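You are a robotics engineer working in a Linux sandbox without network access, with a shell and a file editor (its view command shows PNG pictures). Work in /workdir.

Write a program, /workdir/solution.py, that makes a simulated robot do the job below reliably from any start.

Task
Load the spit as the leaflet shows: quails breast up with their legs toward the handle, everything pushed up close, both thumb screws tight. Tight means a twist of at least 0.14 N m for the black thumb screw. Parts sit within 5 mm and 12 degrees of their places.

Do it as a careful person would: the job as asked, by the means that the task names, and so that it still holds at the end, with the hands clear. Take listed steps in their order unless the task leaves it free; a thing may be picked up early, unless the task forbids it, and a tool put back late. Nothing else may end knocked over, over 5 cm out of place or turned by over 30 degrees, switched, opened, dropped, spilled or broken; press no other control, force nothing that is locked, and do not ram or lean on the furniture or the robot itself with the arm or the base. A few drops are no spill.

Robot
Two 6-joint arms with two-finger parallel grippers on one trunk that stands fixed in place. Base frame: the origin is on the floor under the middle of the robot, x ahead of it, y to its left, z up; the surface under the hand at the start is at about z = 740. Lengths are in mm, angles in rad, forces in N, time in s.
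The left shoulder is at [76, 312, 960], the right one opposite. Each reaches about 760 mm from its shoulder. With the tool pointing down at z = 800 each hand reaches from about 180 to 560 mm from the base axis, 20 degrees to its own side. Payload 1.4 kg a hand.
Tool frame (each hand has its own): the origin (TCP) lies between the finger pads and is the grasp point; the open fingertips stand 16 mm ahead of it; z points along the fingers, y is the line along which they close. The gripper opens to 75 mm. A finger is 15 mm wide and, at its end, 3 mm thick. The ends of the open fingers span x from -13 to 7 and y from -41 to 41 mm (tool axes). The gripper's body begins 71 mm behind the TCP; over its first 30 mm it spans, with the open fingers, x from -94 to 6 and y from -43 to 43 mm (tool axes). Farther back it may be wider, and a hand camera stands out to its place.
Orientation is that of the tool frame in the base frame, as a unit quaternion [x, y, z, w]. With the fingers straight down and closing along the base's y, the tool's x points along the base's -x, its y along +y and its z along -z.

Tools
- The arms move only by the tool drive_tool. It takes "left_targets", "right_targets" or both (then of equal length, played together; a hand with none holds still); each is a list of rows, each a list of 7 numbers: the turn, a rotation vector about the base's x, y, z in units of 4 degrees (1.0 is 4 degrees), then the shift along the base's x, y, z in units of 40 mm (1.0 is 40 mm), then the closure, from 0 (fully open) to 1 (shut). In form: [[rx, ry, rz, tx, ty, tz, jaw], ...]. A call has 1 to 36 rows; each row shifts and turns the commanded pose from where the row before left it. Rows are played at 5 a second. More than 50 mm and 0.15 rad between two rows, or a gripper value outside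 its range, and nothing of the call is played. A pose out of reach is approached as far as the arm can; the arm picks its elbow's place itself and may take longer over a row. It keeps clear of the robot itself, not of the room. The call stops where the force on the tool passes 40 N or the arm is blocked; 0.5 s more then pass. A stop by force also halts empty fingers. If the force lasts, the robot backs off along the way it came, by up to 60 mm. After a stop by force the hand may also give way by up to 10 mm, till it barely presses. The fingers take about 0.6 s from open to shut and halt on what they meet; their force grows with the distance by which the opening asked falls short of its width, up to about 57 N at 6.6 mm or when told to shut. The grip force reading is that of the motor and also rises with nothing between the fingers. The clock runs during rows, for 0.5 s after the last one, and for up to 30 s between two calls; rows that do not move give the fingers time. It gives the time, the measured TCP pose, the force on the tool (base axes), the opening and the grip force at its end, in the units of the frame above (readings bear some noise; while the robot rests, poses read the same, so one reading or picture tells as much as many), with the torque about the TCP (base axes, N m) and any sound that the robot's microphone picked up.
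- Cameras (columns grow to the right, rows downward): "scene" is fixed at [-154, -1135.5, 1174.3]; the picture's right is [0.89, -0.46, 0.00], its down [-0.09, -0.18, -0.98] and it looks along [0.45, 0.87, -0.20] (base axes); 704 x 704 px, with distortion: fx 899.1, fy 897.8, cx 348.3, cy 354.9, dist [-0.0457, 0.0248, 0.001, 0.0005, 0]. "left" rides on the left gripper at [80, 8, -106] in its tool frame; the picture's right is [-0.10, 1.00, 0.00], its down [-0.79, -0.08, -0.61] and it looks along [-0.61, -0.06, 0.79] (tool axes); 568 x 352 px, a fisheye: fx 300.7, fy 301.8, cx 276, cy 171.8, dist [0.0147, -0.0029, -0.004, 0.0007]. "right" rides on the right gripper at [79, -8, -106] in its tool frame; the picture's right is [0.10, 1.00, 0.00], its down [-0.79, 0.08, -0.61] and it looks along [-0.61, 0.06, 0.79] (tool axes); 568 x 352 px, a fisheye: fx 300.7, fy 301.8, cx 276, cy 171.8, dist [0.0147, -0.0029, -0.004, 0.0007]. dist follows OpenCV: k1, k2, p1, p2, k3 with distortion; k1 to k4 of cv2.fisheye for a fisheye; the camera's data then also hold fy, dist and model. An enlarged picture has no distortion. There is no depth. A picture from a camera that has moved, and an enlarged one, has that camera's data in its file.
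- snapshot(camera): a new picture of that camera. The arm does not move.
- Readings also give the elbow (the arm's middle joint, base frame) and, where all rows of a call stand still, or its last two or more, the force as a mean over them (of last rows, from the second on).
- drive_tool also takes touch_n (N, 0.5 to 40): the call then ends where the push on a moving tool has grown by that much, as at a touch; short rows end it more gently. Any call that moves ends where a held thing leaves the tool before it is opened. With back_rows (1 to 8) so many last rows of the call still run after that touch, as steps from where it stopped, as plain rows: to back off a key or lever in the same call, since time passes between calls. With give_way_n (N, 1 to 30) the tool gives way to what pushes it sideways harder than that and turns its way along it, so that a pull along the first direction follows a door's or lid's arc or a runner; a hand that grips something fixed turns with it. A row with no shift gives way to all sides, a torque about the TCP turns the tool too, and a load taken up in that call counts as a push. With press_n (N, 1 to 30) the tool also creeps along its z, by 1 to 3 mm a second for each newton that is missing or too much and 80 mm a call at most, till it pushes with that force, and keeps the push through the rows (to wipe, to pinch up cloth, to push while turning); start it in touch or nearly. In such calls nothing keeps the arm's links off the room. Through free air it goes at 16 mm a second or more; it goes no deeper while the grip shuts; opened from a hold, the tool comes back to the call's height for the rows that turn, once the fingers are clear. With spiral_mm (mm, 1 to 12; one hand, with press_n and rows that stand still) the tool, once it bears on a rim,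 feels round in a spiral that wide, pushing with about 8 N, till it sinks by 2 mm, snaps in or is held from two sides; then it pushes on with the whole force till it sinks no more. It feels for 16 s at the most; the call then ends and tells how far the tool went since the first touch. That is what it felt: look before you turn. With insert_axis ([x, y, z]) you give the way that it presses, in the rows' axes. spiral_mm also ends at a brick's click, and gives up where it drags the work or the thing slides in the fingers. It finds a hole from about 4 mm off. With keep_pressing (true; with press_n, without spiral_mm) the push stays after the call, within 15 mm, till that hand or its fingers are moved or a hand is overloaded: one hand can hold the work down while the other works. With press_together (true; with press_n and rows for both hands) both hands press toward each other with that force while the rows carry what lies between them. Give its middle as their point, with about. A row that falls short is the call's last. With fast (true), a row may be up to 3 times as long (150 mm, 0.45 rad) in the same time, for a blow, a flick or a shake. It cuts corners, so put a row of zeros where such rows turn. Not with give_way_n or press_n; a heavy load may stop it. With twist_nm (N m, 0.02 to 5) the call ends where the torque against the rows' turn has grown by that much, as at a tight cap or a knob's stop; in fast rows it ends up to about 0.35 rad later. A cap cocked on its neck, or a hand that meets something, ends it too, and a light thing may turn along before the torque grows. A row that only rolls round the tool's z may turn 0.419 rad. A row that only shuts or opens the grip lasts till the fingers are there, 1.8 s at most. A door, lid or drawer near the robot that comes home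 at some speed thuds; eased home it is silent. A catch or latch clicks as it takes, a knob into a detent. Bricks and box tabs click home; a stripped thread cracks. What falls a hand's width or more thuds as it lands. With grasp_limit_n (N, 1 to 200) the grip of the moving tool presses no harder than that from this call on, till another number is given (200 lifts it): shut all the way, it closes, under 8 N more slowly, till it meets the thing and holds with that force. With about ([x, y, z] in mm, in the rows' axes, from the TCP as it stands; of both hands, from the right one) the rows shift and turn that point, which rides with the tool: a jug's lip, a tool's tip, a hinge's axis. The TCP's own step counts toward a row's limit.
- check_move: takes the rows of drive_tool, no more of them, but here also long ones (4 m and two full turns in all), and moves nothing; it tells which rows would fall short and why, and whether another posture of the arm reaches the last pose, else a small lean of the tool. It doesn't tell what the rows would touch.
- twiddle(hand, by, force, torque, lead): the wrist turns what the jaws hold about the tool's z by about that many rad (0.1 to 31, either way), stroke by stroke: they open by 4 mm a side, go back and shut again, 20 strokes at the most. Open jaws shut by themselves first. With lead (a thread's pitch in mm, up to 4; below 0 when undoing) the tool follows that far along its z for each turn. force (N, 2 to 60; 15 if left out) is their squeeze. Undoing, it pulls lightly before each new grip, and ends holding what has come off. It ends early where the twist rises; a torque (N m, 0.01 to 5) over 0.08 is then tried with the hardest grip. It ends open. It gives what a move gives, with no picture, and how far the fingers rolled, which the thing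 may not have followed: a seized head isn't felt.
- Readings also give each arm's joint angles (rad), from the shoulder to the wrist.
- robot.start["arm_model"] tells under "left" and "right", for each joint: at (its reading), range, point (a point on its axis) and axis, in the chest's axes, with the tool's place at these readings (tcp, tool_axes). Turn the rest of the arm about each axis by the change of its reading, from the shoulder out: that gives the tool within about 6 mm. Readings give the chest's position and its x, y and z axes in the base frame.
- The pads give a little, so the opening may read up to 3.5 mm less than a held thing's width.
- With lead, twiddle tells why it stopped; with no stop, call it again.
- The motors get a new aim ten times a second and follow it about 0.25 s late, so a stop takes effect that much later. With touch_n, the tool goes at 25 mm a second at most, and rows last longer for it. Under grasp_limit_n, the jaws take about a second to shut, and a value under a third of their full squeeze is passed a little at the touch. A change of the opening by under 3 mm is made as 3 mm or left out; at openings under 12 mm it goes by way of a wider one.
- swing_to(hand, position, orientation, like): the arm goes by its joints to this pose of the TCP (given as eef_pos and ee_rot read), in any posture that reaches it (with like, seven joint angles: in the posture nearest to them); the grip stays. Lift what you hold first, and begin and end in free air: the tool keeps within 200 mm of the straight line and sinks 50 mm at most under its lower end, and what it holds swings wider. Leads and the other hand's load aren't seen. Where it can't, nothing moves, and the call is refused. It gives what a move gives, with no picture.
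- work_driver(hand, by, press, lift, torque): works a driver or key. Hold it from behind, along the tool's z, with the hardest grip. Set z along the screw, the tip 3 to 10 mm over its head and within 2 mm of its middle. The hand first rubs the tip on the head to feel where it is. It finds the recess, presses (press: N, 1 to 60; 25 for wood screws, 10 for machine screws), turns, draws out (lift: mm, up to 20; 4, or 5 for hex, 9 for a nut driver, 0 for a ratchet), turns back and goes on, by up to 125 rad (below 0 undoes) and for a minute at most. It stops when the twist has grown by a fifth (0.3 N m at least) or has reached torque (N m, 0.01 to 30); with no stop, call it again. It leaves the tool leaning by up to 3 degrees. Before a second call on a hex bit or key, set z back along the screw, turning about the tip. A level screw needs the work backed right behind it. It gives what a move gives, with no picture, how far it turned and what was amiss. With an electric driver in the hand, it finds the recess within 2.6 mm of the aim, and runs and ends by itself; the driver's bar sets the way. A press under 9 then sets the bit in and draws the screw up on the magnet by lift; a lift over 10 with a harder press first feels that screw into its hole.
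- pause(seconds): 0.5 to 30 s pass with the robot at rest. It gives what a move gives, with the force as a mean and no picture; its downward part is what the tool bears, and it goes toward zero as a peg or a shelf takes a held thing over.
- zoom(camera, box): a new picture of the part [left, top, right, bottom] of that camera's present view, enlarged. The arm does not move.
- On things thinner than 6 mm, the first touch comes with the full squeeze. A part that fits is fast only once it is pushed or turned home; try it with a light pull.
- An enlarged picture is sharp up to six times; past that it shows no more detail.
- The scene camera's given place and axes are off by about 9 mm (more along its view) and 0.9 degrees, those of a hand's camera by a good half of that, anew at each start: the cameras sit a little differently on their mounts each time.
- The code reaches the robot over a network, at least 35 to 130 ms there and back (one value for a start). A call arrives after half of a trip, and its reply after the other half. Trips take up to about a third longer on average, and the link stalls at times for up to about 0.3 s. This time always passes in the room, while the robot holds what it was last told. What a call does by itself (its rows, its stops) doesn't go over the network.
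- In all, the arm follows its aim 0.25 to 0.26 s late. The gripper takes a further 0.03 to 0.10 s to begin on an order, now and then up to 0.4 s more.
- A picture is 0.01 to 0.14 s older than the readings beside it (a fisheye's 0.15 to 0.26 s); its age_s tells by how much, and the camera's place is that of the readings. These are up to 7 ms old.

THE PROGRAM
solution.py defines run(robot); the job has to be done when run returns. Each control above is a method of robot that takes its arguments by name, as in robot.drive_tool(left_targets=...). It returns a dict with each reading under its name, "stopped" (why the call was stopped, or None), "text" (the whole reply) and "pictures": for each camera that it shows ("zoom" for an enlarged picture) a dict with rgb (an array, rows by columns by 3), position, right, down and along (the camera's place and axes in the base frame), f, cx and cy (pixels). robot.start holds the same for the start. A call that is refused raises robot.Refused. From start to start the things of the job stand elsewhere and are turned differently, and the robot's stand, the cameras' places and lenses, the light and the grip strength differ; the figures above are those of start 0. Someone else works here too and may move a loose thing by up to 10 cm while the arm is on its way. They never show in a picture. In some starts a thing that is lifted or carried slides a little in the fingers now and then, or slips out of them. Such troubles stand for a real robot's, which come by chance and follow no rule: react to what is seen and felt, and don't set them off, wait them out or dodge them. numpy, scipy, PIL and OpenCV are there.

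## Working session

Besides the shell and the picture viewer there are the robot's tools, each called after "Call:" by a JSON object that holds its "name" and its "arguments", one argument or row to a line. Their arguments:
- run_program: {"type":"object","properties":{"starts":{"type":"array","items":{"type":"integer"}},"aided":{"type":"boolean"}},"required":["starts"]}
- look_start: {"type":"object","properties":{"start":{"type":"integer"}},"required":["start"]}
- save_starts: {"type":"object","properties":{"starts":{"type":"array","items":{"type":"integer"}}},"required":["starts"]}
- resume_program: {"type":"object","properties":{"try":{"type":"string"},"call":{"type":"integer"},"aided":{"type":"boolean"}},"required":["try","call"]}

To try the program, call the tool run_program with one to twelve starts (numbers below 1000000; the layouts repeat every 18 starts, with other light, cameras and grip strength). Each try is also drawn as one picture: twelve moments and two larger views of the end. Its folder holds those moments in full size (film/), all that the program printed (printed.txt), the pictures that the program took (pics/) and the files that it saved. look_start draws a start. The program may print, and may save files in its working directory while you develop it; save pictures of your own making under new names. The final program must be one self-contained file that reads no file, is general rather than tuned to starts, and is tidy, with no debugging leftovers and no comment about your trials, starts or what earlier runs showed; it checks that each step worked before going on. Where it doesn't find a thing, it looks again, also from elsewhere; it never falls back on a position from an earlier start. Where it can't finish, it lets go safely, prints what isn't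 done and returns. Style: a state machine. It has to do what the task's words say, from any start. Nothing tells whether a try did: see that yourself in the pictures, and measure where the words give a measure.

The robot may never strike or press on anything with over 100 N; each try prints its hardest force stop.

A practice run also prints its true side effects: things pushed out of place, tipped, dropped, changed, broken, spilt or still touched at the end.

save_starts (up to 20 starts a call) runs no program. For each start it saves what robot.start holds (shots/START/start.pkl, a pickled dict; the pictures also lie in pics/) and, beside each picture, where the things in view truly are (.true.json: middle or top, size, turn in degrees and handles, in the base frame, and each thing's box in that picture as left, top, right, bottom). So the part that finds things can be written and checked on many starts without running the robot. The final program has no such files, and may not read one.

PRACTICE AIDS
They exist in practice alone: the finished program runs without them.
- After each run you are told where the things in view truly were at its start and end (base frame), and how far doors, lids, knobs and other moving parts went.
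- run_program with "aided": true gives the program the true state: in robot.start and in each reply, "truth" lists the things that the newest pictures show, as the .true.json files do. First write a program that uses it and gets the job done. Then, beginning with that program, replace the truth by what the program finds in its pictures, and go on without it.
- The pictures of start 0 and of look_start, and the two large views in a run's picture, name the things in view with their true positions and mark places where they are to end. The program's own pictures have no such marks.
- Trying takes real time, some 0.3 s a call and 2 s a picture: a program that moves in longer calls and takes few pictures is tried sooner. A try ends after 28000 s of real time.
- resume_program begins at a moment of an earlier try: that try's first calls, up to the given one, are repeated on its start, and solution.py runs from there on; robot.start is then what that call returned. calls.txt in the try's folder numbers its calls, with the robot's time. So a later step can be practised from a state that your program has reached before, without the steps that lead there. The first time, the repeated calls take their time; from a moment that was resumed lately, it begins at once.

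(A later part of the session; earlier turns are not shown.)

```bash
cd /workdir && cat src/h_plans.py src/m_job.py
```

```text
# ---------------------------------------------------------------------------
# Choosing grips
# ---------------------------------------------------------------------------
Mount = collections.namedtuple("Mount", "arm grip flip")
Mount.__doc__ = """A grip in the part's frame with which an arm can put it on the spit, turned by flip."""
Lay = collections.namedtuple("Lay", "cost rest T")
Lay.__doc__ = """A pose above the origin from which a part, when it is let go, tips into a rest."""
Take = collections.namedtuple("Take", "cost arm grip lays")
Take.__doc__ = """A grip for moving a part on the table, and the lays that it allows."""
Drag = collections.namedtuple("Drag", "cost arm tool shift")
Drag.__doc__ = """A pose of the shut fingers on top of a part, and the shift by which they draw it along the table."""


def grip_cost(world, arm, T, option, skip):
    """How awkward a grip on a thing at T is; infinite if it cannot be done."""
    tool = T @ option.T
    q = arm.reach(tool, 0.08)
    if q is None or tool[2, 2] > -0.33 or arm.reach(backed(tool, APPROACH), 0.08) is None:
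        return np.inf
    opening = min(option.width + option.spare, FULL_OPENING)
    pieces = hand_at(tool, opening)
    low = min(piece.low[2] for piece in pieces) - TABLE
    pieces += [finger for width in np.arange(option.width, -1, -28) for finger in hand_at(tool, width)[:2]]
    gap = world.gap(pieces + hand_at(tool, 0)[:1], skip, 10.0) if low > 1.8 else low
    for distance in (APPROACH, APPROACH / 2):
        gap = world.gap(hand_at(backed(tool, distance), opening), skip, gap) if gap > 2.0 else gap
    if gap <= 2.0:
        return np.inf
    return (option.cost + 0.15 * norm(q - READY) + 0.2 * (10 - gap) + 0.1 * max(6 - low, 0)
            + 1.5 * max(0.9 - q[2] + ELBOW_BEND, 0) + 2 * world.failures_near(tool))


def best_mount(world, thing, T, mounts):
    """The cheapest of the mounts by which the thing can be taken at T, after its cost."""
    options = [(grip_cost(world, mount.arm, T, mount.grip, (thing,)), mount) for mount in mounts]
    return min(options, key=lambda option: option[0], default=(np.inf, None))


def ways_to_lay(name, rests):
    kind = kind_of(name)
    angles = {"handle": (0.2,), "bearing": (0.2, 0.38), "quail": (0.3, 0.55)}.get(name, (0.25, 0.45))
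    axes = {"handle": [EX], "bearing": [EY], "quail": [EX]}.get(name, [EX, EY])
    tips = [np.zeros(3)] + [way * angle * axis for way in (1, -1) for angle in angles for axis in axes]
    lays = []
    for rest, alike, tip in itertools.product(rests, kind.alike, tips):
        T = turned(rest @ alike, tip, rest[:3, 3])
        rise = np.subtract(*(apply(level, kind.shape.corners)[:, 2].min() for level in (rest, T)))
        lays.append(Lay(1.5 * norm(tip), rest, shifted(T, rise * EZ)))
    return lays


def tilt_cost(tilt):
    return np.where(tilt < 1.22, 0.3 * tilt + 0.5 * tilt ** 2, np.inf)


@functools.cache
def hand_corners(opening):
    return np.concatenate([apply(piece.T, piece.shape.corners) for piece in hand_at(np.eye(4), opening)])


def lean_costs(heights, tool, opening, room):
    """How awkwardly a hand at a pose in a part's frame leans, for each row that gives heights above the table."""
    low = (apply(tool, hand_corners(round(opening))) @ heights[:, :3].T + heights[:, 3]).min(0)
    return np.where(low > room, tilt_cost(np.arccos(np.clip(-heights[:, :3] @ tool[:3, 2], -1, 1))), np.inf)


def fitted_grips(thing, hold, R, cost, spare=11.0):
    """Yields the grips with the tool's axes R whose pads both bear on the hold, the deepest first."""
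    middle = apply(thing.T, hold.middle)
    x, y, z = ((apply(thing.T, thing.shape.points) - middle) @ R).T
    own = np.abs(y) < hold.width / 2 + 8
    for depth in (4,) if thing.name == "handle" else (9, 6.5, 4, 2, 0, -2, -4, -6):
        back, thick = (np.interp(depth - z, (0, 27, 49, 60), values) for values in ((-7, -34, -67, -96), (3, 8, 15, 21)))
        swept = (z < depth + 1.5) & (x < 6.5) & (x > back - 2)
        borne = y[own & (z < depth - 2.5) & (x < 3.5) & (x > back + 1)]
        if not len(borne) or min(borne.max(), -borne.min()) < (0.46 * hold.width - 0.4 if hold.round else 0.4 * hold.width):
            return
        width, centre = np.ptp(y[swept & own]), (y[swept & own].max() + y[swept & own].min()) / 2
        tool = pose(R, middle + R @ (-2, centre, depth - 16))
        if width < min(FULL_OPENING - spare, hold.width + 4 if hold.round else np.inf) \
                and (np.abs(y - centre) - thick > (width + spare) / 2 + 2)[swept & ~own].all() \
                and apply(tool, hand_corners(round(width + spare)))[:, 2].min() > TABLE + 2.5:
            shallow = 0.06 * max(4 - depth, 0) + 0.2 * max(1 - depth, 0) * (thing.name == "screw")
            yield Grip(inverse(thing.T) @ tool, width, cost + shallow, spare, max(width - hold.width, 0))


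def downward_directions(*flatter):
    for tilt in np.r_[np.arange(8) * 0.17, flatter]:
        count = max(1, int(np.sin(tilt) * 30))
        for azimuth in np.arange(count) * 2 * np.pi / count:
            yield np.array([np.sin(tilt) * np.cos(azimuth), np.sin(tilt) * np.sin(azimuth), -np.cos(tilt)])


def ways_to_take(world, arms, thing, rests):
    """Yields grips for moving a part, good ones first, with which it can be laid in one of the rests."""
    lays, options, spins = ways_to_lay(thing.name, rests), [], np.arange(24)[:, None] * np.pi / 12
    heights, tipping = np.array([lay.T[2] for lay in lays]), np.array([lay.cost for lay in lays])
    into, now = inverse(thing.T), thing.T[2:3] - (0, 0, 0, TABLE)
    for hold, z in itertools.product(kind_of(thing.name).holds, downward_directions()):
        axis = thing.T[:3, :3] @ hold.axis
        across = unit(np.cross(z, axis + 1e-3 * EY))
        closings = across * np.cos(spins) + np.cross(z, across) * np.sin(spins)
        askew = (np.arcsin if hold.round else np.arccos)(np.minimum(np.abs(closings @ axis), 1))
        for k in np.flatnonzero(askew < (0.45 if hold.round or thing.name == "quail" else 0.8)):
            tool = pose(np.c_[np.cross(closings[k], z), closings[k], z], apply(thing.T, hold.middle) - 16 * z)
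            leans = lean_costs(np.r_[now, heights], into @ tool, hold.width + 11, -3.0)
            lean = max(leans[0], (leans[1:] + tipping).min())
            options.append((hold.cost + 2.5 * askew[k] + 0.5 * abs(closings[k, 2]) + lean, hold, tool))
    for cost, hold, tool in sorted((option for option in options if np.isfinite(option[0])), key=lambda option: option[0]):
        able = [arm for arm in arms if arm.reach(tool, 0.06) is not None]
        for option in fitted_grips(thing, hold, tool[:3, :3], cost) if able else ():
            costs = lean_costs(heights, option.T, option.width + option.spare, 2.5) + tipping
            fitting = [lays[k] for k in np.argsort(costs)[:4] if np.isfinite(costs[k])]
            if fitting:
                takes = [Take(grip_cost(world, arm, thing.T, option, (thing,)), arm, option, fitting) for arm in able]
                yield from (take for take in takes if np.isfinite(take.cost))
                break


def best_takes(world, arms, thing, rests):
    return sorted(itertools.islice(ways_to_take(world, arms, thing, rests), 24), key=lambda take: take.cost)[:8]


def takes_in_the_open(arms, thing):
    """The best grips for righting a toppled part if it lay on a bare table, turned this way or that."""
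    poses = [pose(turn(yaw * EZ) @ thing.T[:3, :3], (420, 100, thing.place[2])) for yaw in np.arange(3) * 2.1]
    return [take for T in poses for take in best_takes(World(), arms, Thing(thing.name, thing.shape, T), next_rests(thing))[:2]]


def ways_to_drag(world, arms, thing, shifts, outward):
    """Yields ways to drag a part along the table by the first of the shifts that can be done."""
    points, options = apply(thing.T, thing.shape.points), []
    tips = np.array([(x, y, 16) for x in (-5, 6.5) for y in (-3, 3)])
    offsets = np.outer((0, -20, 20, -38, 38), thing.T[:3, 0]) if thing.name == "handle" else np.outer((0, 6), outward)
    for spot in thing.place + offsets if shifts else ():
        spot[2] = points[norm((points - spot)[:, :2]) < 12, 2].max(initial=spot[2])
        for z, spin in itertools.product(downward_directions(1.27, 1.35), np.arange(20) * np.pi / 10):
            R = turn(spin * z) @ axes_from(EY, z)
            ends = tips @ R.T
            edge = np.r_[ends.mean(0)[:2] - 5 * z[:2], ends[:, 2].min()]
            cost = 0.05 * norm((spot - thing.place)[:2]) + 0.5 * z @ outward + 0.5 * (1 + z[2])
            options.append((cost, pose(R, spot - edge)))
    for cost, tool in sorted(options, key=lambda option: option[0]):
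        able = [arm for arm in arms if arm.reach(tool, 0.12) is not None]
        if not able or min(piece.low[2] for piece in hand_at(tool, 0)) < TABLE + 8:
            continue
        gap = world.gap(hand_at(shifted(tool, 7 * EZ), 0) + hand_at(shifted(tool, -5 * EZ), 0), (thing,), 8.0)
        for shift in shifts if gap > 3 else ():
            able_too = [arm for arm in able if arm.reach(shifted(tool, shift), 0.1) is not None]
            if able_too and all(world.gap(hand_at(shifted(tool, share * shift), 0) +
                                          [Thing("", thing.shape, shifted(thing.T, share * shift))], (thing,), 4.0) > 3
                                for share in np.linspace(1, 0, int(norm(shift) / 10), endpoint=False)):
                yield Drag(cost + 0.3 * (8 - gap) - 0.04 * shift @ outward + 2 * world.failures_near(tool),
                           able_too[0], tool, shift)
                break


def best_drag(world, arms, thing, shifts, outward):
    shifts = [shift for shift in shifts if world.margin(thing.place + shift) > min(norm(shift), 70)]
    drags = itertools.islice(ways_to_drag(world, arms, thing, shifts, outward), 20)
    return min(drags, key=lambda drag: drag.cost, default=None)


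def rolling_shifts(thing, outward, least):
    """Shifts that roll a handle onto its next side and go outward by at least so many mm."""
    shift = 22 * unit(np.cross(EZ, thing.T[:3, 0]))
    return sorted((way for way in (shift, -shift) if way @ outward > least), key=lambda way: -way @ outward)


def outward_shifts(thing, outward, least):
    """Shifts that take a part outward by at least so many mm; long ones, for a part that would roll, along its axis."""
    ways = [turn(angle * EZ) @ outward for angle in (0, 0.4, -0.4, 0.8, -0.8, 1.2, -1.2, 1.5, -1.5)]
    shifts = [length * way for way in ways for length in (90, 60, 35)
              if length * way @ outward > least and (not can_roll(thing) or abs(way @ thing.T[:3, 0]) > 0.75)]
    return shifts + (rolling_shifts(thing, outward, least) if thing.name == "handle" else [])


def lies_on_wrong_side(thing, mounts):
    """Whether a handle lies so that the table is in the way of all the mounts."""
    heights = settled(thing.name, thing.T)[2:3] - (0, 0, 0, TABLE)
    return thing.name == "handle" and bool(mounts) and \
        all(np.isinf(lean_costs(heights, mount.grip.T, mount.grip.width + mount.grip.spare, 1.8)[0]) for mount in mounts)


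def free_places(world, thing, rest, near):
    """Yields level poses at which a part lies free on the table, first those near a point and not before a far part."""
    far = [other.place[:2] for other in world.named(*PARTS)
           if other is not thing and other.place[0] > 550 and other.low[2] < TABLE + 15]
    for x, y in sorted(itertools.product(range(260, 631, 35), range(-515, 516, 35)),
                       key=lambda spot: norm(spot - near) + 150 * any(norm(spot - place) < 150 for place in far)):
        for yaw in np.arange(12) * np.pi / 6 if world.margin((x, y)) > 55 else ():
            place = pose(turn(yaw * EZ), (x, y, TABLE))
            if world.gap([Thing("", thing.shape, place @ rest)], (thing,), 20.0) >= 20:
                yield place


def plan_transfer(world, later, takes, thing, mounts):
    """One of the takes, and a pose to let go at, from which the thing comes to lie where a mount can take it.

    later is the world as it will be by then."""
    best, least = (np.inf, None, None), min(take.cost + take.grip.cost for take in takes)
    handy = np.array([400, 150 * np.mean([mount.arm.side for mount in mounts])])
    for count, place in enumerate(free_places(later, thing, takes[0].lays[0].rest, handy)):
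        if best[0] < least + 2 + 0.004 * count:
            break
        afterwards = {}
        for take, lay in ((take, lay) for take in takes for lay in take.lays):
            if id(lay.rest) not in afterwards:
                afterwards[id(lay.rest)] = min(best_mount(later, thing, place @ lay.rest, mounts)[0], 8.0)
            cost = afterwards[id(lay.rest)] + take.cost + lay.cost
            if cost + take.grip.cost < best[0]:
                cost += grip_cost(world, take.arm, place @ lay.T, take.grip, (thing,))
                best = min(best, (cost, take, place @ lay.T), key=lambda entry: entry[0])
    if best[1] is None:
        raise Trouble("there is no place to lay the %s" % thing.name)
    return best[1:]


# ---------------------------------------------------------------------------
# The job as a state machine: each state is a method that returns the next state
# ---------------------------------------------------------------------------
class Job(Screwer):
    def __init__(self, robot):
        super().__init__(robot)
        self.views = self.part = self.arm = self.flip = self.seats = None
        self.robot, self.screws, self.counts, self.lean = robot, [], collections.Counter(), 0.0

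    @property
    def step(self):
        return LEAFLET_STEPS[len(self.loaded)] if len(self.loaded) < len(LEAFLET_STEPS) else None

    @property
    def fork(self):
        """The end fork that gets the next screw."""
        return [thing for thing in self.loaded if thing.name == "end fork"][len(self.screws)]

    def loose(self, *names):
        return [thing for thing in self.world.named(*names) if thing not in self.loaded + self.screws]

    def finished_world(self):
        world = copy.copy(self.world)
        world.things = world.things + [Thing(step.name, kind_of(step.name).shape, self.slot(step.seat) @ step.flip)
                                       for step in LEAFLET_STEPS[len(self.loaded):]]
        return world

    def mounts_for(self, name):
        """The grips for the next part of a kind."""
        if name == "screw":
            world = self.finished_world()
            forks = [thing for thing in world.named("end fork") if thing.low[2] > TABLE + 40]
            return self.screw_mounts(world, max(forks, key=lambda fork: fork.place[1] * (-1 if self.screws else 1)))
        return self.rod_mounts(next(step for step in LEAFLET_STEPS[len(self.loaded):] if step.name == name))

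    def ways_to_move(self, thing, mounts):
        """Grips for carrying a part, the grips for it afterwards, and a way to drag it if carrying is awkward.

        A handle on a wrong side is rolled onto the next, if need be after it is carried into the open.
< truncated lines 260-275 >
... and (takes[0].cost < 4.5 + 1.5 * self.counts[thing, "dragged"] or thing.name in ("quail", "end fork")):
            return takes, mounts, None
        drags = (best_drag(self.world, self.arms, thing, outward_shifts(thing, outward, least), outward)
                 for least in ((30,) if takes else (15, 0)))
        return takes, mounts, next(filter(None, drags), None)

    def transfer(self, thing, mounts):
        """Lays a part where, and how, it can be taken for the spit, or at least drags it nearer; then looks at it."""
        takes, mounts, drag = self.ways_to_move(thing, mounts)
        if drag:
            before = thing.T
            self.counts[thing, "dragged"] += 1
            self.drag(drag.arm, thing, drag.tool, drag.shift)
            places = [thing.T, before, between(before, thing.T, 0.5)]
        elif takes:
            take, T = plan_transfer(self.world, self.finished_world(), takes, thing, mounts)
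            self.lift(take.arm, thing, take.grip)
            self.put_down(take.arm, T @ take.arm.grasp)
            places = [thing.T]
        else:
            return self.make_room(thing)
        for T in places:
            thing.put(T)
            with contextlib.suppress(Missing):
                return self.observe(thing)
        raise Missing("the %s is not where it was put" % thing.name)

    def make_room(self, thing):
        """Moves a neighbour that keeps the hands from a part."""
        for other in sorted(self.loose(*PARTS), key=lambda other: norm(other.place - thing.place))[1:4]:
            self.world.things.remove(other)
            helps = any(self.ways_to_move(thing, None)[::2])
            self.world.things.append(other)
            if helps and any(self.ways_to_move(other, None)[::2]):
                self.part = other
                self.observe(other)
                self.transfer(other, self.mounts_for(other.name))
                self.part = thing
                return
        raise Trouble("no hand gets at the %s" % thing.name)

    def gets_shut_in(self, thing):
        """Whether the loaded spit would put a part out of reach."""
        if thing.name == "bearing" or thing.gap(Thing("", ROD, shifted(self.rod.T, -60 * EZ)), 110.0) >= 110:
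            return False
        later = self.finished_world()
        return best_mount(later, thing, thing.T, self.mounts_for(thing.name))[0] > 3 and \
            not any(take.cost < 2.7 for take in best_takes(later, self.arms, thing, next_rests(thing)))

    def on_spit(self, T):
        """Whether the part at work, at T, is on the rod or, for a screw, in its boss."""
        if self.part.name == "screw":
            return self.step is None and norm(apply(T, (SCREW_REACH - 4) * EX) - apply(self.fork.T, BOSS_TOP * EZ)) < 15
        return self.off_rod(T) < 14 and self.station(T) < self.length - 10 - 12 * (self.part.name != "handle")

    def free_hands(self):
        """Leaves what a hand holds on the rod, or puts it back on the table, and draws the hand back."""
        for arm in self.arms:
            if not arm.in_step:
                arm.regain_aim()
            if arm.held and (not arm.taken_at or (self.step and self.on_spit(arm.held_pose))):
                self.let_go(arm, 12)
            elif arm.held:
                self.world.bad_poses.append(arm.taken_at[0])
                way_off = max(self.length + 70 - self.station(arm.held_pose), 1) * self.along
                arm.withdraw(way_off if self.off_rod(arm.held_pose) < 20 else 12 * EZ)
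                self.use(arm)
                self.put_down(arm, *arm.taken_at, doubt=10)
            elif self.world.arm_gap(arm, arm.q) < 10:
                arm.set_fingers(arm.opening or min(arm.width + 8, FULL_OPENING))
                arm.withdraw(-APPROACH * arm.tool[:3, 2])

    def set_level(self, quail):
        """Sets a loaded quail back on the middle of the rod."""
        self.arm = self.regrip(quail, LEAFLET_STEPS[self.loaded.index(quail)], UNTURNED)
        self.leave_on_rod(self.arm, False)

    def sits_askew(self, thing):
        """Whether a second look confirms that a part does not sit level."""
        if not self.sits_level(thing):
            self.measure_on_rod([thing], 8)
        return not self.sits_level(thing)

    def count(self, what, limit):
        """Counts how often something is tried at the present step."""
        key = what, len(self.loaded), len(self.screws)
        self.counts[key] += 1
        if self.counts[key] > limit:
            raise Stuck("too many tries to " + what)
        return self.counts[key]

    def enter(self, state):
        """Runs one state and returns the next."""
        try:
            try:
                return getattr(self, state)()
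            except (Trouble, self.robot.Refused) as trouble:
                print("Trouble in state %s: %s" % (state, trouble))
                self.count("recover", 12)
                return "recover"
        except Stuck as reason:
            print("Giving up:", reason)
            return "give_up"

    # -- states
    def survey(self):
        self.views = self.look_round()
        return "find_parts"

    def find_parts(self):
        self.take_stock(self.chart_table(self.views), trusting=True)
        self.views = None
        self.level()
        return "gauge"

    def gauge(self):
        self.measure_rod()
        return "search" if self.lacking() else "clear"

    def search(self):
        """Looks for the lacking parts all over the table and, for the part at work, on the spit."""
        if self.step is None:
            screw = Thing("screw", SCREW, standing(apply(self.fork.T, (TIGHT_HEIGHT + 2) * EZ), 0.0))
            with contextlib.suppress(Missing):
                self.measure_screw(screw, self.fork)
                self.part = screw
                self.world.things.append(screw)
                return "turn_screw"
        self.look_again()
        if self.step and self.flip is not None and self.part.name == self.step.name and self.part.name in self.lacking():
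            self.part = Thing(self.part.name, self.part.shape, self.slot(self.length - 25))
            self.seek_on_rod(self.part, self.step, self.flip)
            self.world.things.append(self.part)
            return "inspect"
        if self.lacking():
            raise Missing("not found: " + ", ".join(self.lacking()))
        return "clear"

    def clear(self):
        """Moves a part that the loaded spit would put out of reach, the nearest first."""
        for thing in sorted(self.loose(*PARTS), key=lambda thing: thing.place[0]) if self.step else ():
            if self.counts[thing] < 8 and self.gets_shut_in(thing) and \
                    (self.counts[thing] < 3 or any(self.ways_to_move(thing, None)[::2])):
                self.part = thing
                self.counts[thing] += 1
                self.observe(thing)
                self.transfer(thing, self.mounts_for(thing.name))
                return "clear"
        return "fetch"

    def fetch(self):
        """Takes the next part with a grip that will do for the spit."""
        if len(self.screws) == 2:
            return "finish"
        name = self.step.name if self.step else "screw"
        mounts = self.mounts_for(name)
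        if not mounts:
            raise Trouble("no hand can bring the %s to the spit" % name)
        self.part = part = min(self.loose(name), key=lambda thing: min(best_mount(self.world, thing, thing.T, mounts)[0], 5))
        self.observe(part)
        for patience in (3.5, 4.0, 4.5, 6.0, np.inf, np.inf, np.inf):
            cost, mount = best_mount(self.world, part, part.T, mounts)
            if cost < patience:
                self.arm, self.flip, self.lean = mount.arm, mount.flip, 0.0
                self.lift(self.arm, part, mount.grip)
                self.check_hold(self.arm)
                moved = difference(inverse(self.arm.grasp), inverse(mount.grip.T))
                if self.step and (norm(moved[:3]) > 0.3 or norm(moved[3:]) > (10 if name == "quail" else 7)):
                    raise Trouble("the %s sits askew in the fingers" % name)
                return "mount" if self.step else "set_screw"
            self.transfer(part, mounts)
        raise Trouble("the %s does not come to lie within reach" % name)

    def mount(self):
        self.thread(self.arm, self.step, self.flip)
        return "advance"

    def advance(self):
        """Takes the held part as far along the rod as this hand can."""
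        step, arm = self.step, self.arm
        arrives = seated = self.carry(arm, step, self.flip)
        if arrives and step.entry:
            apart = 1.8 if self.count("get the tines into the quail", 8) % 2 else 3.4
            offsets = self.lean + apart * np.array([0, 1, -1])
            seated = self.spike(arm, step, offsets) if step.name == "quail" else self.stab(arm, step, self.flip, offsets)
            if not seated:
                self.draw_back(arm, step, self.flip)
        self.leave_on_rod(arm, seated)
        if step.name in ("quail", "handle") or arrives != seated:
            return "inspect"
        return "change_hands" if step.entry and not arrives else "push"

    def change_hands(self):
        self.count("take the part along the rod", 12)
        self.arm = self.regrip(self.part, self.step, self.flip)
        return "advance"

    def back_off(self):
        """Draws back a part whose tines, or the tines before it, have gone wrong."""
        step, (s, aside) = self.step, self.on_rod(self.part.T)[:2, 3]
        self.count("draw the part back", 4)
        self.lean = -1.5 * np.sign(aside) * (step.name == "quail")
        self.arm = self.regrip(self.part, step, self.flip, self.seat(step) + step.entry + 12 - s)
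        self.draw_back(self.arm, step, self.flip)
        self.leave_on_rod(self.arm, False)
        return "inspect"

    def push(self):
        self.push_home(self.part, self.step, self.flip, min(2 + 3 * self.count("push the part home", 10), 14))
        return "inspect"

    def inspect(self):
        """Looks where the part sits on the rod and decides what it still needs."""
        step, part, soft = self.step, self.part, self.step.name == "quail"
        before = self.loaded[-1:] if self.station(part.T) < step.seat + 60 and step.name != "handle" else []
        self.measure_on_rod(before + [part])
        if before and self.sits_askew(before[0]):
            self.count("level the quail", 4)
            self.set_level(before[0])
            return "inspect"
        s, level = self.station(part.T), self.sits_level(part)
        gap = s - self.seat(step)
        tries = self.count("seat the part", 12) if gap < max(step.entry - 4, 8) else 0
        if level and gap < 2.2 + 0.35 * tries and (s < step.seat + 4.5 or soft or tries > 2):
            self.loaded.append(part)
            return "clear" if self.step else "review"
        if step.entry and tries and gap > (4 if soft else 10) and (not level or tries % 3 == 0):
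            return "back_off"
        return "change_hands" if soft or (step.entry and gap > 12) else "push"

    def review(self):
        """Before the screws lock the forks: do all the quails still sit level?"""
        self.seats = {thing: max(self.station(thing.T), step.seat * self.length / ROD_LENGTH)
                      for thing, step in zip(self.loaded, LEAFLET_STEPS)}
        for quail in self.loaded[6:1:-2]:
            self.measure_on_rod([quail], 8)
            while self.sits_askew(quail):
                self.count("level the quail", 6)
                self.set_level(quail)
                self.measure_on_rod([quail], 8)
        return "fetch"

    def set_screw(self):
        if not any(self.insert(self.arm, self.fork, self.flip, slant) for slant in (1.45, 1.0, 1.9)):
            raise Trouble("the screw does not go into the boss")
        self.let_go(self.arm, 14)
        return "turn_screw"

    def turn_screw(self):
        self.measure_screw(self.part, self.fork)
        if not self.turn_knob(self.part, self.fork):
            raise Trouble("the screw does not get tight")
        if self.measure_screw(self.part, self.fork) < LEAD_IN + THREAD_TRAVEL - 1.5:
            raise Trouble("the screw is not all the way in")
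        return "close_up"

    def close_up(self):
        """If the turning has drawn the parts apart, pushes them up again; with the screw undone, if its fork has moved."""
        handle, tries = self.loaded[-1], self.count("close up the parts", 20)
        self.measure_on_rod([handle])
        if self.station(handle.T) < self.seats[handle] + 2.5 or tries > 4:
            self.screws.append(self.part)
            return "fetch"
        self.measure_on_rod([self.fork], 8)
        drawn = self.station(self.fork.T) - self.seats[self.fork]
        undo = drawn > 3 and tries < 4
        if undo:
            self.turn_knob(self.part, self.fork, undo=True)
            for thing in (self.part, self.fork):
                thing.put(shifted(thing.T, -drawn * self.along))
        self.push_home(handle, LEAFLET_STEPS[-1], UNTURNED, 8)
        return "turn_screw" if undo else "close_up"

    def recover(self):
        """After a trouble: frees the hands and finds out what has become of the part at work."""
        if self.rod is None or self.views:
            return "survey"
        self.free_hands()
        part = self.part
        if self.length is None:
            return "gauge"
        if part not in self.loose(*PARTS):
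            return "search" if self.lacking() else "review" if part in self.loaded[8:] else "clear"
        with contextlib.suppress(Missing):
            if not self.on_spit(part.T):
                if part.low[2] > TABLE + 15:
                    part.put(settled(part.name, part.T))
                self.observe(part, 3)
                return "clear"
            if self.step:
                self.seek_on_rod(part, self.step, self.flip)
                return "inspect"
            self.measure_screw(part, self.fork)
            return "turn_screw"
        self.world.things.remove(part)
        self.upset[part.name] = 1
        self.look_near(part.place)
        return "search" if self.lacking() else "clear"

    def give_up(self):
        for attempt in (self.free_hands, self.lower_and_open, self.finish):
            with contextlib.suppress(Trouble, self.robot.Refused):
                attempt()
        left = [step.name for step in LEAFLET_STEPS[len(self.loaded):]] + ["thumb screw"] * (2 - len(self.screws))
        print("Not done:", ", ".join(left) or "drawing the hands back")

    def lower_and_open(self):
        for arm in self.arms:
            if arm.held:
                arm.slide(arm.tool, -EZ, arm.tool[2, 3] - TABLE, 2.0)
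                self.let_go(arm, 12)

    def finish(self):
        for arm in self.arms:
            self.world.travel(arm, PARKED)


def run(robot):
    job, state = Job(robot), "survey"
    while state:
        state = job.enter(state)
```

```bash
cd /workdir && sed -n 36,62p src/m_job.py; cut -c1-220 runs/058_start121/log.txt | tail -60; cat runs/057_start121/printed.txt | head -40
```

```text
        return self.rod_mounts(next(step for step in LEAFLET_STEPS[len(self.loaded):] if step.name == name))

    def ways_to_move(self, thing, mounts):
        """Grips for carrying a part, the grips for it afterwards, and a way to drag it if carrying is awkward.

        A handle on a wrong side is rolled onto the next, if need be after it is carried into the open.
        A toppled part that is hard to right where it lies is first taken into the open as it is."""
        outward = -self.rod.T[:3, 1]
        if lies_on_wrong_side(thing, mounts):
            roll = best_drag(self.world, self.arms, thing, rolling_shifts(thing, outward, -10), np.zeros(3))
            if roll and roll.cost < 1.2:
                return [], mounts, roll
            mounts = [mount._replace(grip=mount.grip._replace(T=rolled(np.pi / 4) @ mount.grip.T)) for mount in mounts]
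        takes = best_takes(self.world, self.arms, thing, next_rests(thing))
        if is_toppled(thing) and (not takes or takes[0].cost > 3.5):
            later = takes_in_the_open(self.arms, thing)
            if later and (not takes or takes[0].cost > min(take.cost for take in later) + 1.2):
                rest = settled(thing.name, thing.T)
                plain = best_takes(self.world, self.arms, thing, [pose(rest[:3, :3], (rest[2, 3] - TABLE) * EZ)])
                if plain and (not takes or plain[0].cost < takes[0].cost - 1):
                    takes, mounts = plain, [Mount(arm, take.grip, None) for take in later for arm in self.arms]
        if takes and (takes[0].cost < 4.5 + 1.5 * self.counts[thing, "dragged"] or thing.name in ("quail", "end fork")):
            return takes, mounts, None
        drags = (best_drag(self.world, self.arms, thing, outward_shifts(thing, outward, least), outward)
                 for least in ((30,) if takes else (15, 0)))
        return takes, mounts, next(filter(None, drags), None)

  91   identify 7 [488.0 -182.0] 2 0.43 double fork [486.6 -200.7 749.1] x[-1.0 57.3 -0.7] z[-0.0 0.7 57.3] TRUE [625, 145, 751] y59 t0
  91   identify 7 [484.0 70.0] 2 0.49 double fork [482.9 39.3 752.0] x[0.0 -57.3 0.9] z[0.1 0.9 57.3] TRUE [625, 145, 751] y59 t0
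  91   identify 7 [482.0 -48.0] 2 0.54 double fork [485.2 -63.2 749.1] x[-0.8 57.3 -0.3] z[-0.2 0.3 57.3] TRUE [625, 145, 751] y59 t0
  91   identify 7 [492.0 -204.0] 2 0.49 double fork [487.8 -237.9 749.2] x[0.0 -57.3 0.8] z[-0.2 0.8 57.3] TRUE [625, 145, 751] y59 t0
 101   fit_at_spot double fork 0.54 [626.8 141.0 743.7] y59.0 r[0.6 0.2 -0.2] d[-0.0 -0.0 0.0] TRUE [625, 145, 751] y59 t0
 101   fit_at_spot end fork 0.42 [629.2 144.9 742.7] y-120.9 r[-0.4 -0.5 0.3] d[0.4 0.6 -0.9] TRUE [570, 466, 756] y5 t0
 101   identify 3 [622.9 142.6] 2 0.55 double fork [626.9 141.1 743.7] x[29.4 49.2 -0.4] z[0.7 -0.0 57.3] TRUE [625, 145, 751] y59 t0
 101   is_there double fork 0.63 [626.5 141.9 743.1] y58.7 r[1.9 0.0 -0.4] d[0.6 0.7 -0.5] TRUE [625, 145, 751] y59 t0
 101   is_there double fork 0.66 [625.1 136.0 747.1] y58.8 r[-2.7 -0.0 -0.3] d[-5.3 -1.1 3.4] TRUE [625, 145, 751] y59 t0
 101   is_there double fork 0.64 [626.4 140.8 743.8] y59.1 r[0.3 0.1 -0.0] d[-0.4 0.2 0.1] TRUE [625, 145, 751] y59 t0
 110   fit_at_spot double fork 0.62 [468.0 241.2 753.5] y-89.8 r[-0.4 0.0 -0.0] d[-0.0 -0.1 0.1] TRUE [471, 243, 751] y-90 t0
 110   fit_at_spot end fork 0.47 [468.1 237.0 753.5] y90.4 r[0.0 0.8 0.2] d[2.0 0.6 1.2] TRUE [570, 466, 756] y5 t0
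 110   identify 3 [468.5 240.9] 2 0.62 double fork [468.1 241.2 753.4] x[0.2 -57.3 -0.4] z[0.7 -0.4 57.3] TRUE [471, 243, 751] y-90 t0
 120   identify 3 [485.2 -63.2] 2 0.29 double fork [490.8 -59.1 753.7] x[0.8 -57.3 0.3] z[-0.5 0.3 57.3] TRUE [625, 145, 751] y59 t0
 130   fit_at_spot end fork 0.59 [553.9 466.9 748.7] y4.1 r[0.0 0.1 0.2] d[0.1 0.0 -0.2] TRUE [570, 466, 756] y5 t0
 130   identify 3 [549.5 464.3] 2 0.61 end fork [553.9 466.9 748.8] x[57.2 3.9 -0.3] z[0.3 0.2 57.3] TRUE [570, 466, 756] y5 t0
 139   fit_at_spot double fork 0.41 [430.9 510.1 754.1] y-173.4 r[-0.7 -0.0 3.4] d[-0.3 -1.2 0.4] TRUE [471, 243, 751] y-90 t0
 139   fit_at_spot end fork 0.60 [431.7 510.0 753.7] y-173.6 r[-0.2 0.0 2.3] d[2.5 -0.9 2.2] TRUE [417, 509, 756] y-174 t0
 139   identify 3 [430.5 510.0] 2 0.60 end fork [431.7 510.0 753.7] x[-56.9 -6.4 0.1] z[0.1 -0.3 57.3] TRUE [417, 509, 756] y-174 t0
 140 CHECK gauge (135s) call 140 t 216.1
 140 STATE gauge bearing
 149   gauge fit 0.37
 159   gauge fit 0.77
 159   rod [589.5 337.8 816.9] x[-0.3 -57.3 0.4] z[0.0 0.4 57.3] 446.7561839639192
 160 CHECK clear (27s) call 160 t 252.7
 160 STATE clear bearing
 167   observe double fork 0.54 [622.6 140.4 750.3] y58.8 r[-0.7 -0.3 -0.4] d[-2.7 3.3 6.4] TRUE [625, 145, 751] y59 t0
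 167   fit_at_spot double fork 0.62 [623.0 141.1 754.7] y-121.2 r[0.1 0.1 0.0] d[0.8 0.8 -3.0] TRUE [625, 145, 751] y59 t0
 167   fit_at_spot double fork 0.42 [631.3 134.5 747.2] y-121.6 r[0.1 -0.1 0.3] d[0.1 -0.2 0.0] TRUE [625, 145, 751] y59 t0
 173   last_look double fork 0.69 [621.5 141.3 750.2] y-121.5 r[-0.7 -0.3 -0.3] d[1.0 -2.0 -2.2] TRUE [625, 145, 751] y59 t0
 182   slide left 7.7/14.5 r[-0.2 -1.0 0.0] d[1.8 -0.7 -0.4] 0.4
 186   dragged double fork left [608.0 145.1 772.0] x[22.5 52.1 -7.7] z[49.3 -23.7 -17.0] [-90.0 0.5 0.0] [535.7 142.0 752.5]
 194   observe double fork 0.72 [537.4 144.0 751.3] y-120.4 r[-0.8 0.5 0.9] d[-2.7 0.4 -1.1] TRUE [540, 147, 751] y60 t0
 195 CHECK clear (62s) call 195 t 333.0
 195 STATE clear bearing
 195 CHECK fetch (4s) call 195 t 333.0
 195 STATE fetch bearing
 201   observe bearing 0.87 [418.7 318.8 755.3] y-114.5 r[0.6 -0.7 0.1] d[0.9 2.1 0.2] TRUE [421, 322, 755] y66 t0
 201   socket []
 204   socket [97.7 13.1]
 204   best_mount inf bearing [418.7 318.7 755.1]
 204   transfer left c0.2 [-0.0 2.1 7.0] x[-0.0 -57.3 0.5] z[0.3 -0.5 -57.3] to [400.0 150.0 757.0] x[-56.2 0.0 -11.4] z[-11.4 0.0 56.2] 4.1s
 208   last_look bearing 0.95 [418.3 319.7 755.2] y-114.6 r[-0.0 -0.5 -0.1] d[-0.7 -0.8 0.1] TRUE [421, 322, 755] y66 t0
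 214   took left bearing 23.8 [-0.0 2.1 7.0] x[-0.0 -57.3 0.5] z[0.3 -0.5 -57.3]
 221   slide left 5.6/9.0 r[0.0 -0.0 0.2] d[0.1 0.7 0.0] 23.8
 221   let_go bearing [187.6 -188.4 -59.7] x[0.4 -56.1 -11.4] z[0.5 -11.4 56.1]
 232   observe bearing 0.86 [401.5 151.3 756.4] y-179.1 r[-1.2 -0.3 0.6] d[-0.6 -0.6 1.4] TRUE [405, 155, 755] y1 t0
 232   socket [82.2 8.3]
 232   best_mount 1.0 bearing [401.3 150.8 755.6]
 237   last_look bearing 0.97 [400.3 151.6 755.6] y-178.1 r[-0.0 -0.5 1.0] d[1.0 -0.8 0.1] TRUE [405, 155, 755] y1 t0
 243   took right bearing 23.8 [-0.0 13.9 19.2] x[-0.0 49.1 -29.5] z[0.0 -29.5 -49.1]
 246   check_hold bearing 0.89 [396.1 148.1 773.9] y-179.2 r[0.1 0.7 -1.0] d[1.1 -0.8 0.8] TRUE [399, 151, 771] y1 t1
 247 CHECK mount (73s) call 247 t 424.3
 247 STATE mount bearing
 251   check_hold bearing 0.88 [586.7 -131.2 816.7] y89.6 r[0.2 0.1 0.2] d[0.1 -0.6 -0.4] TRUE [589, -128, 817] y-91 t1
 251   rod_error [-0.1 -0.0 -0.2]
 256   slide right 31.4/32.0 r[-0.5 0.2 0.1] d[-1.2 0.0 -0.5] 23.8
 257   slide right 17.6/17.0 r[-0.2 -0.0 0.3] d[-0.5 0.0 0.2] 23.8
 257 CHECK advance (22s) call 257 t 441.8
 257 SPENT 427 89.545688539 {'swing_to': array([4.0, 2.3, 3.3]), 'pause': array([75.0, 52.1, 2208.4]), 'snapshot': array([36.0, 33.2, 0.0]), 'drive_tool': array([107.0, 220.1, 9044.7]), 'zoom': array([35.0, 29.8, 0.0])}
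Trouble in state mount: the end fork has slipped out of the right hand
Trouble in state fetch: the handle does not come to lie within reach
Trouble in state fetch: the handle does not come to lie within reach
Trouble in state fetch: the handle does not come to lie within reach
Trouble in state fetch: the handle does not come to lie within reach
Trouble in state fetch: the handle does not come to lie within reach
Trouble in state fetch: the handle has slipped out of the right hand
Trouble in state fetch: the handle does not come to lie within reach
Trouble in state fetch: the handle has slipped out of the right hand
Trouble in state fetch: the handle does not come to lie within reach
Trouble in state fetch: the handle does not come to lie within reach
Trouble in state fetch: the handle does not come to lie within reach
Trouble in state fetch: the handle does not come to lie within reach
Trouble in state fetch: the handle has slipped out of the right hand
Giving up: too many tries to recover
Not done: handle, thumb screw, thumb screw
```

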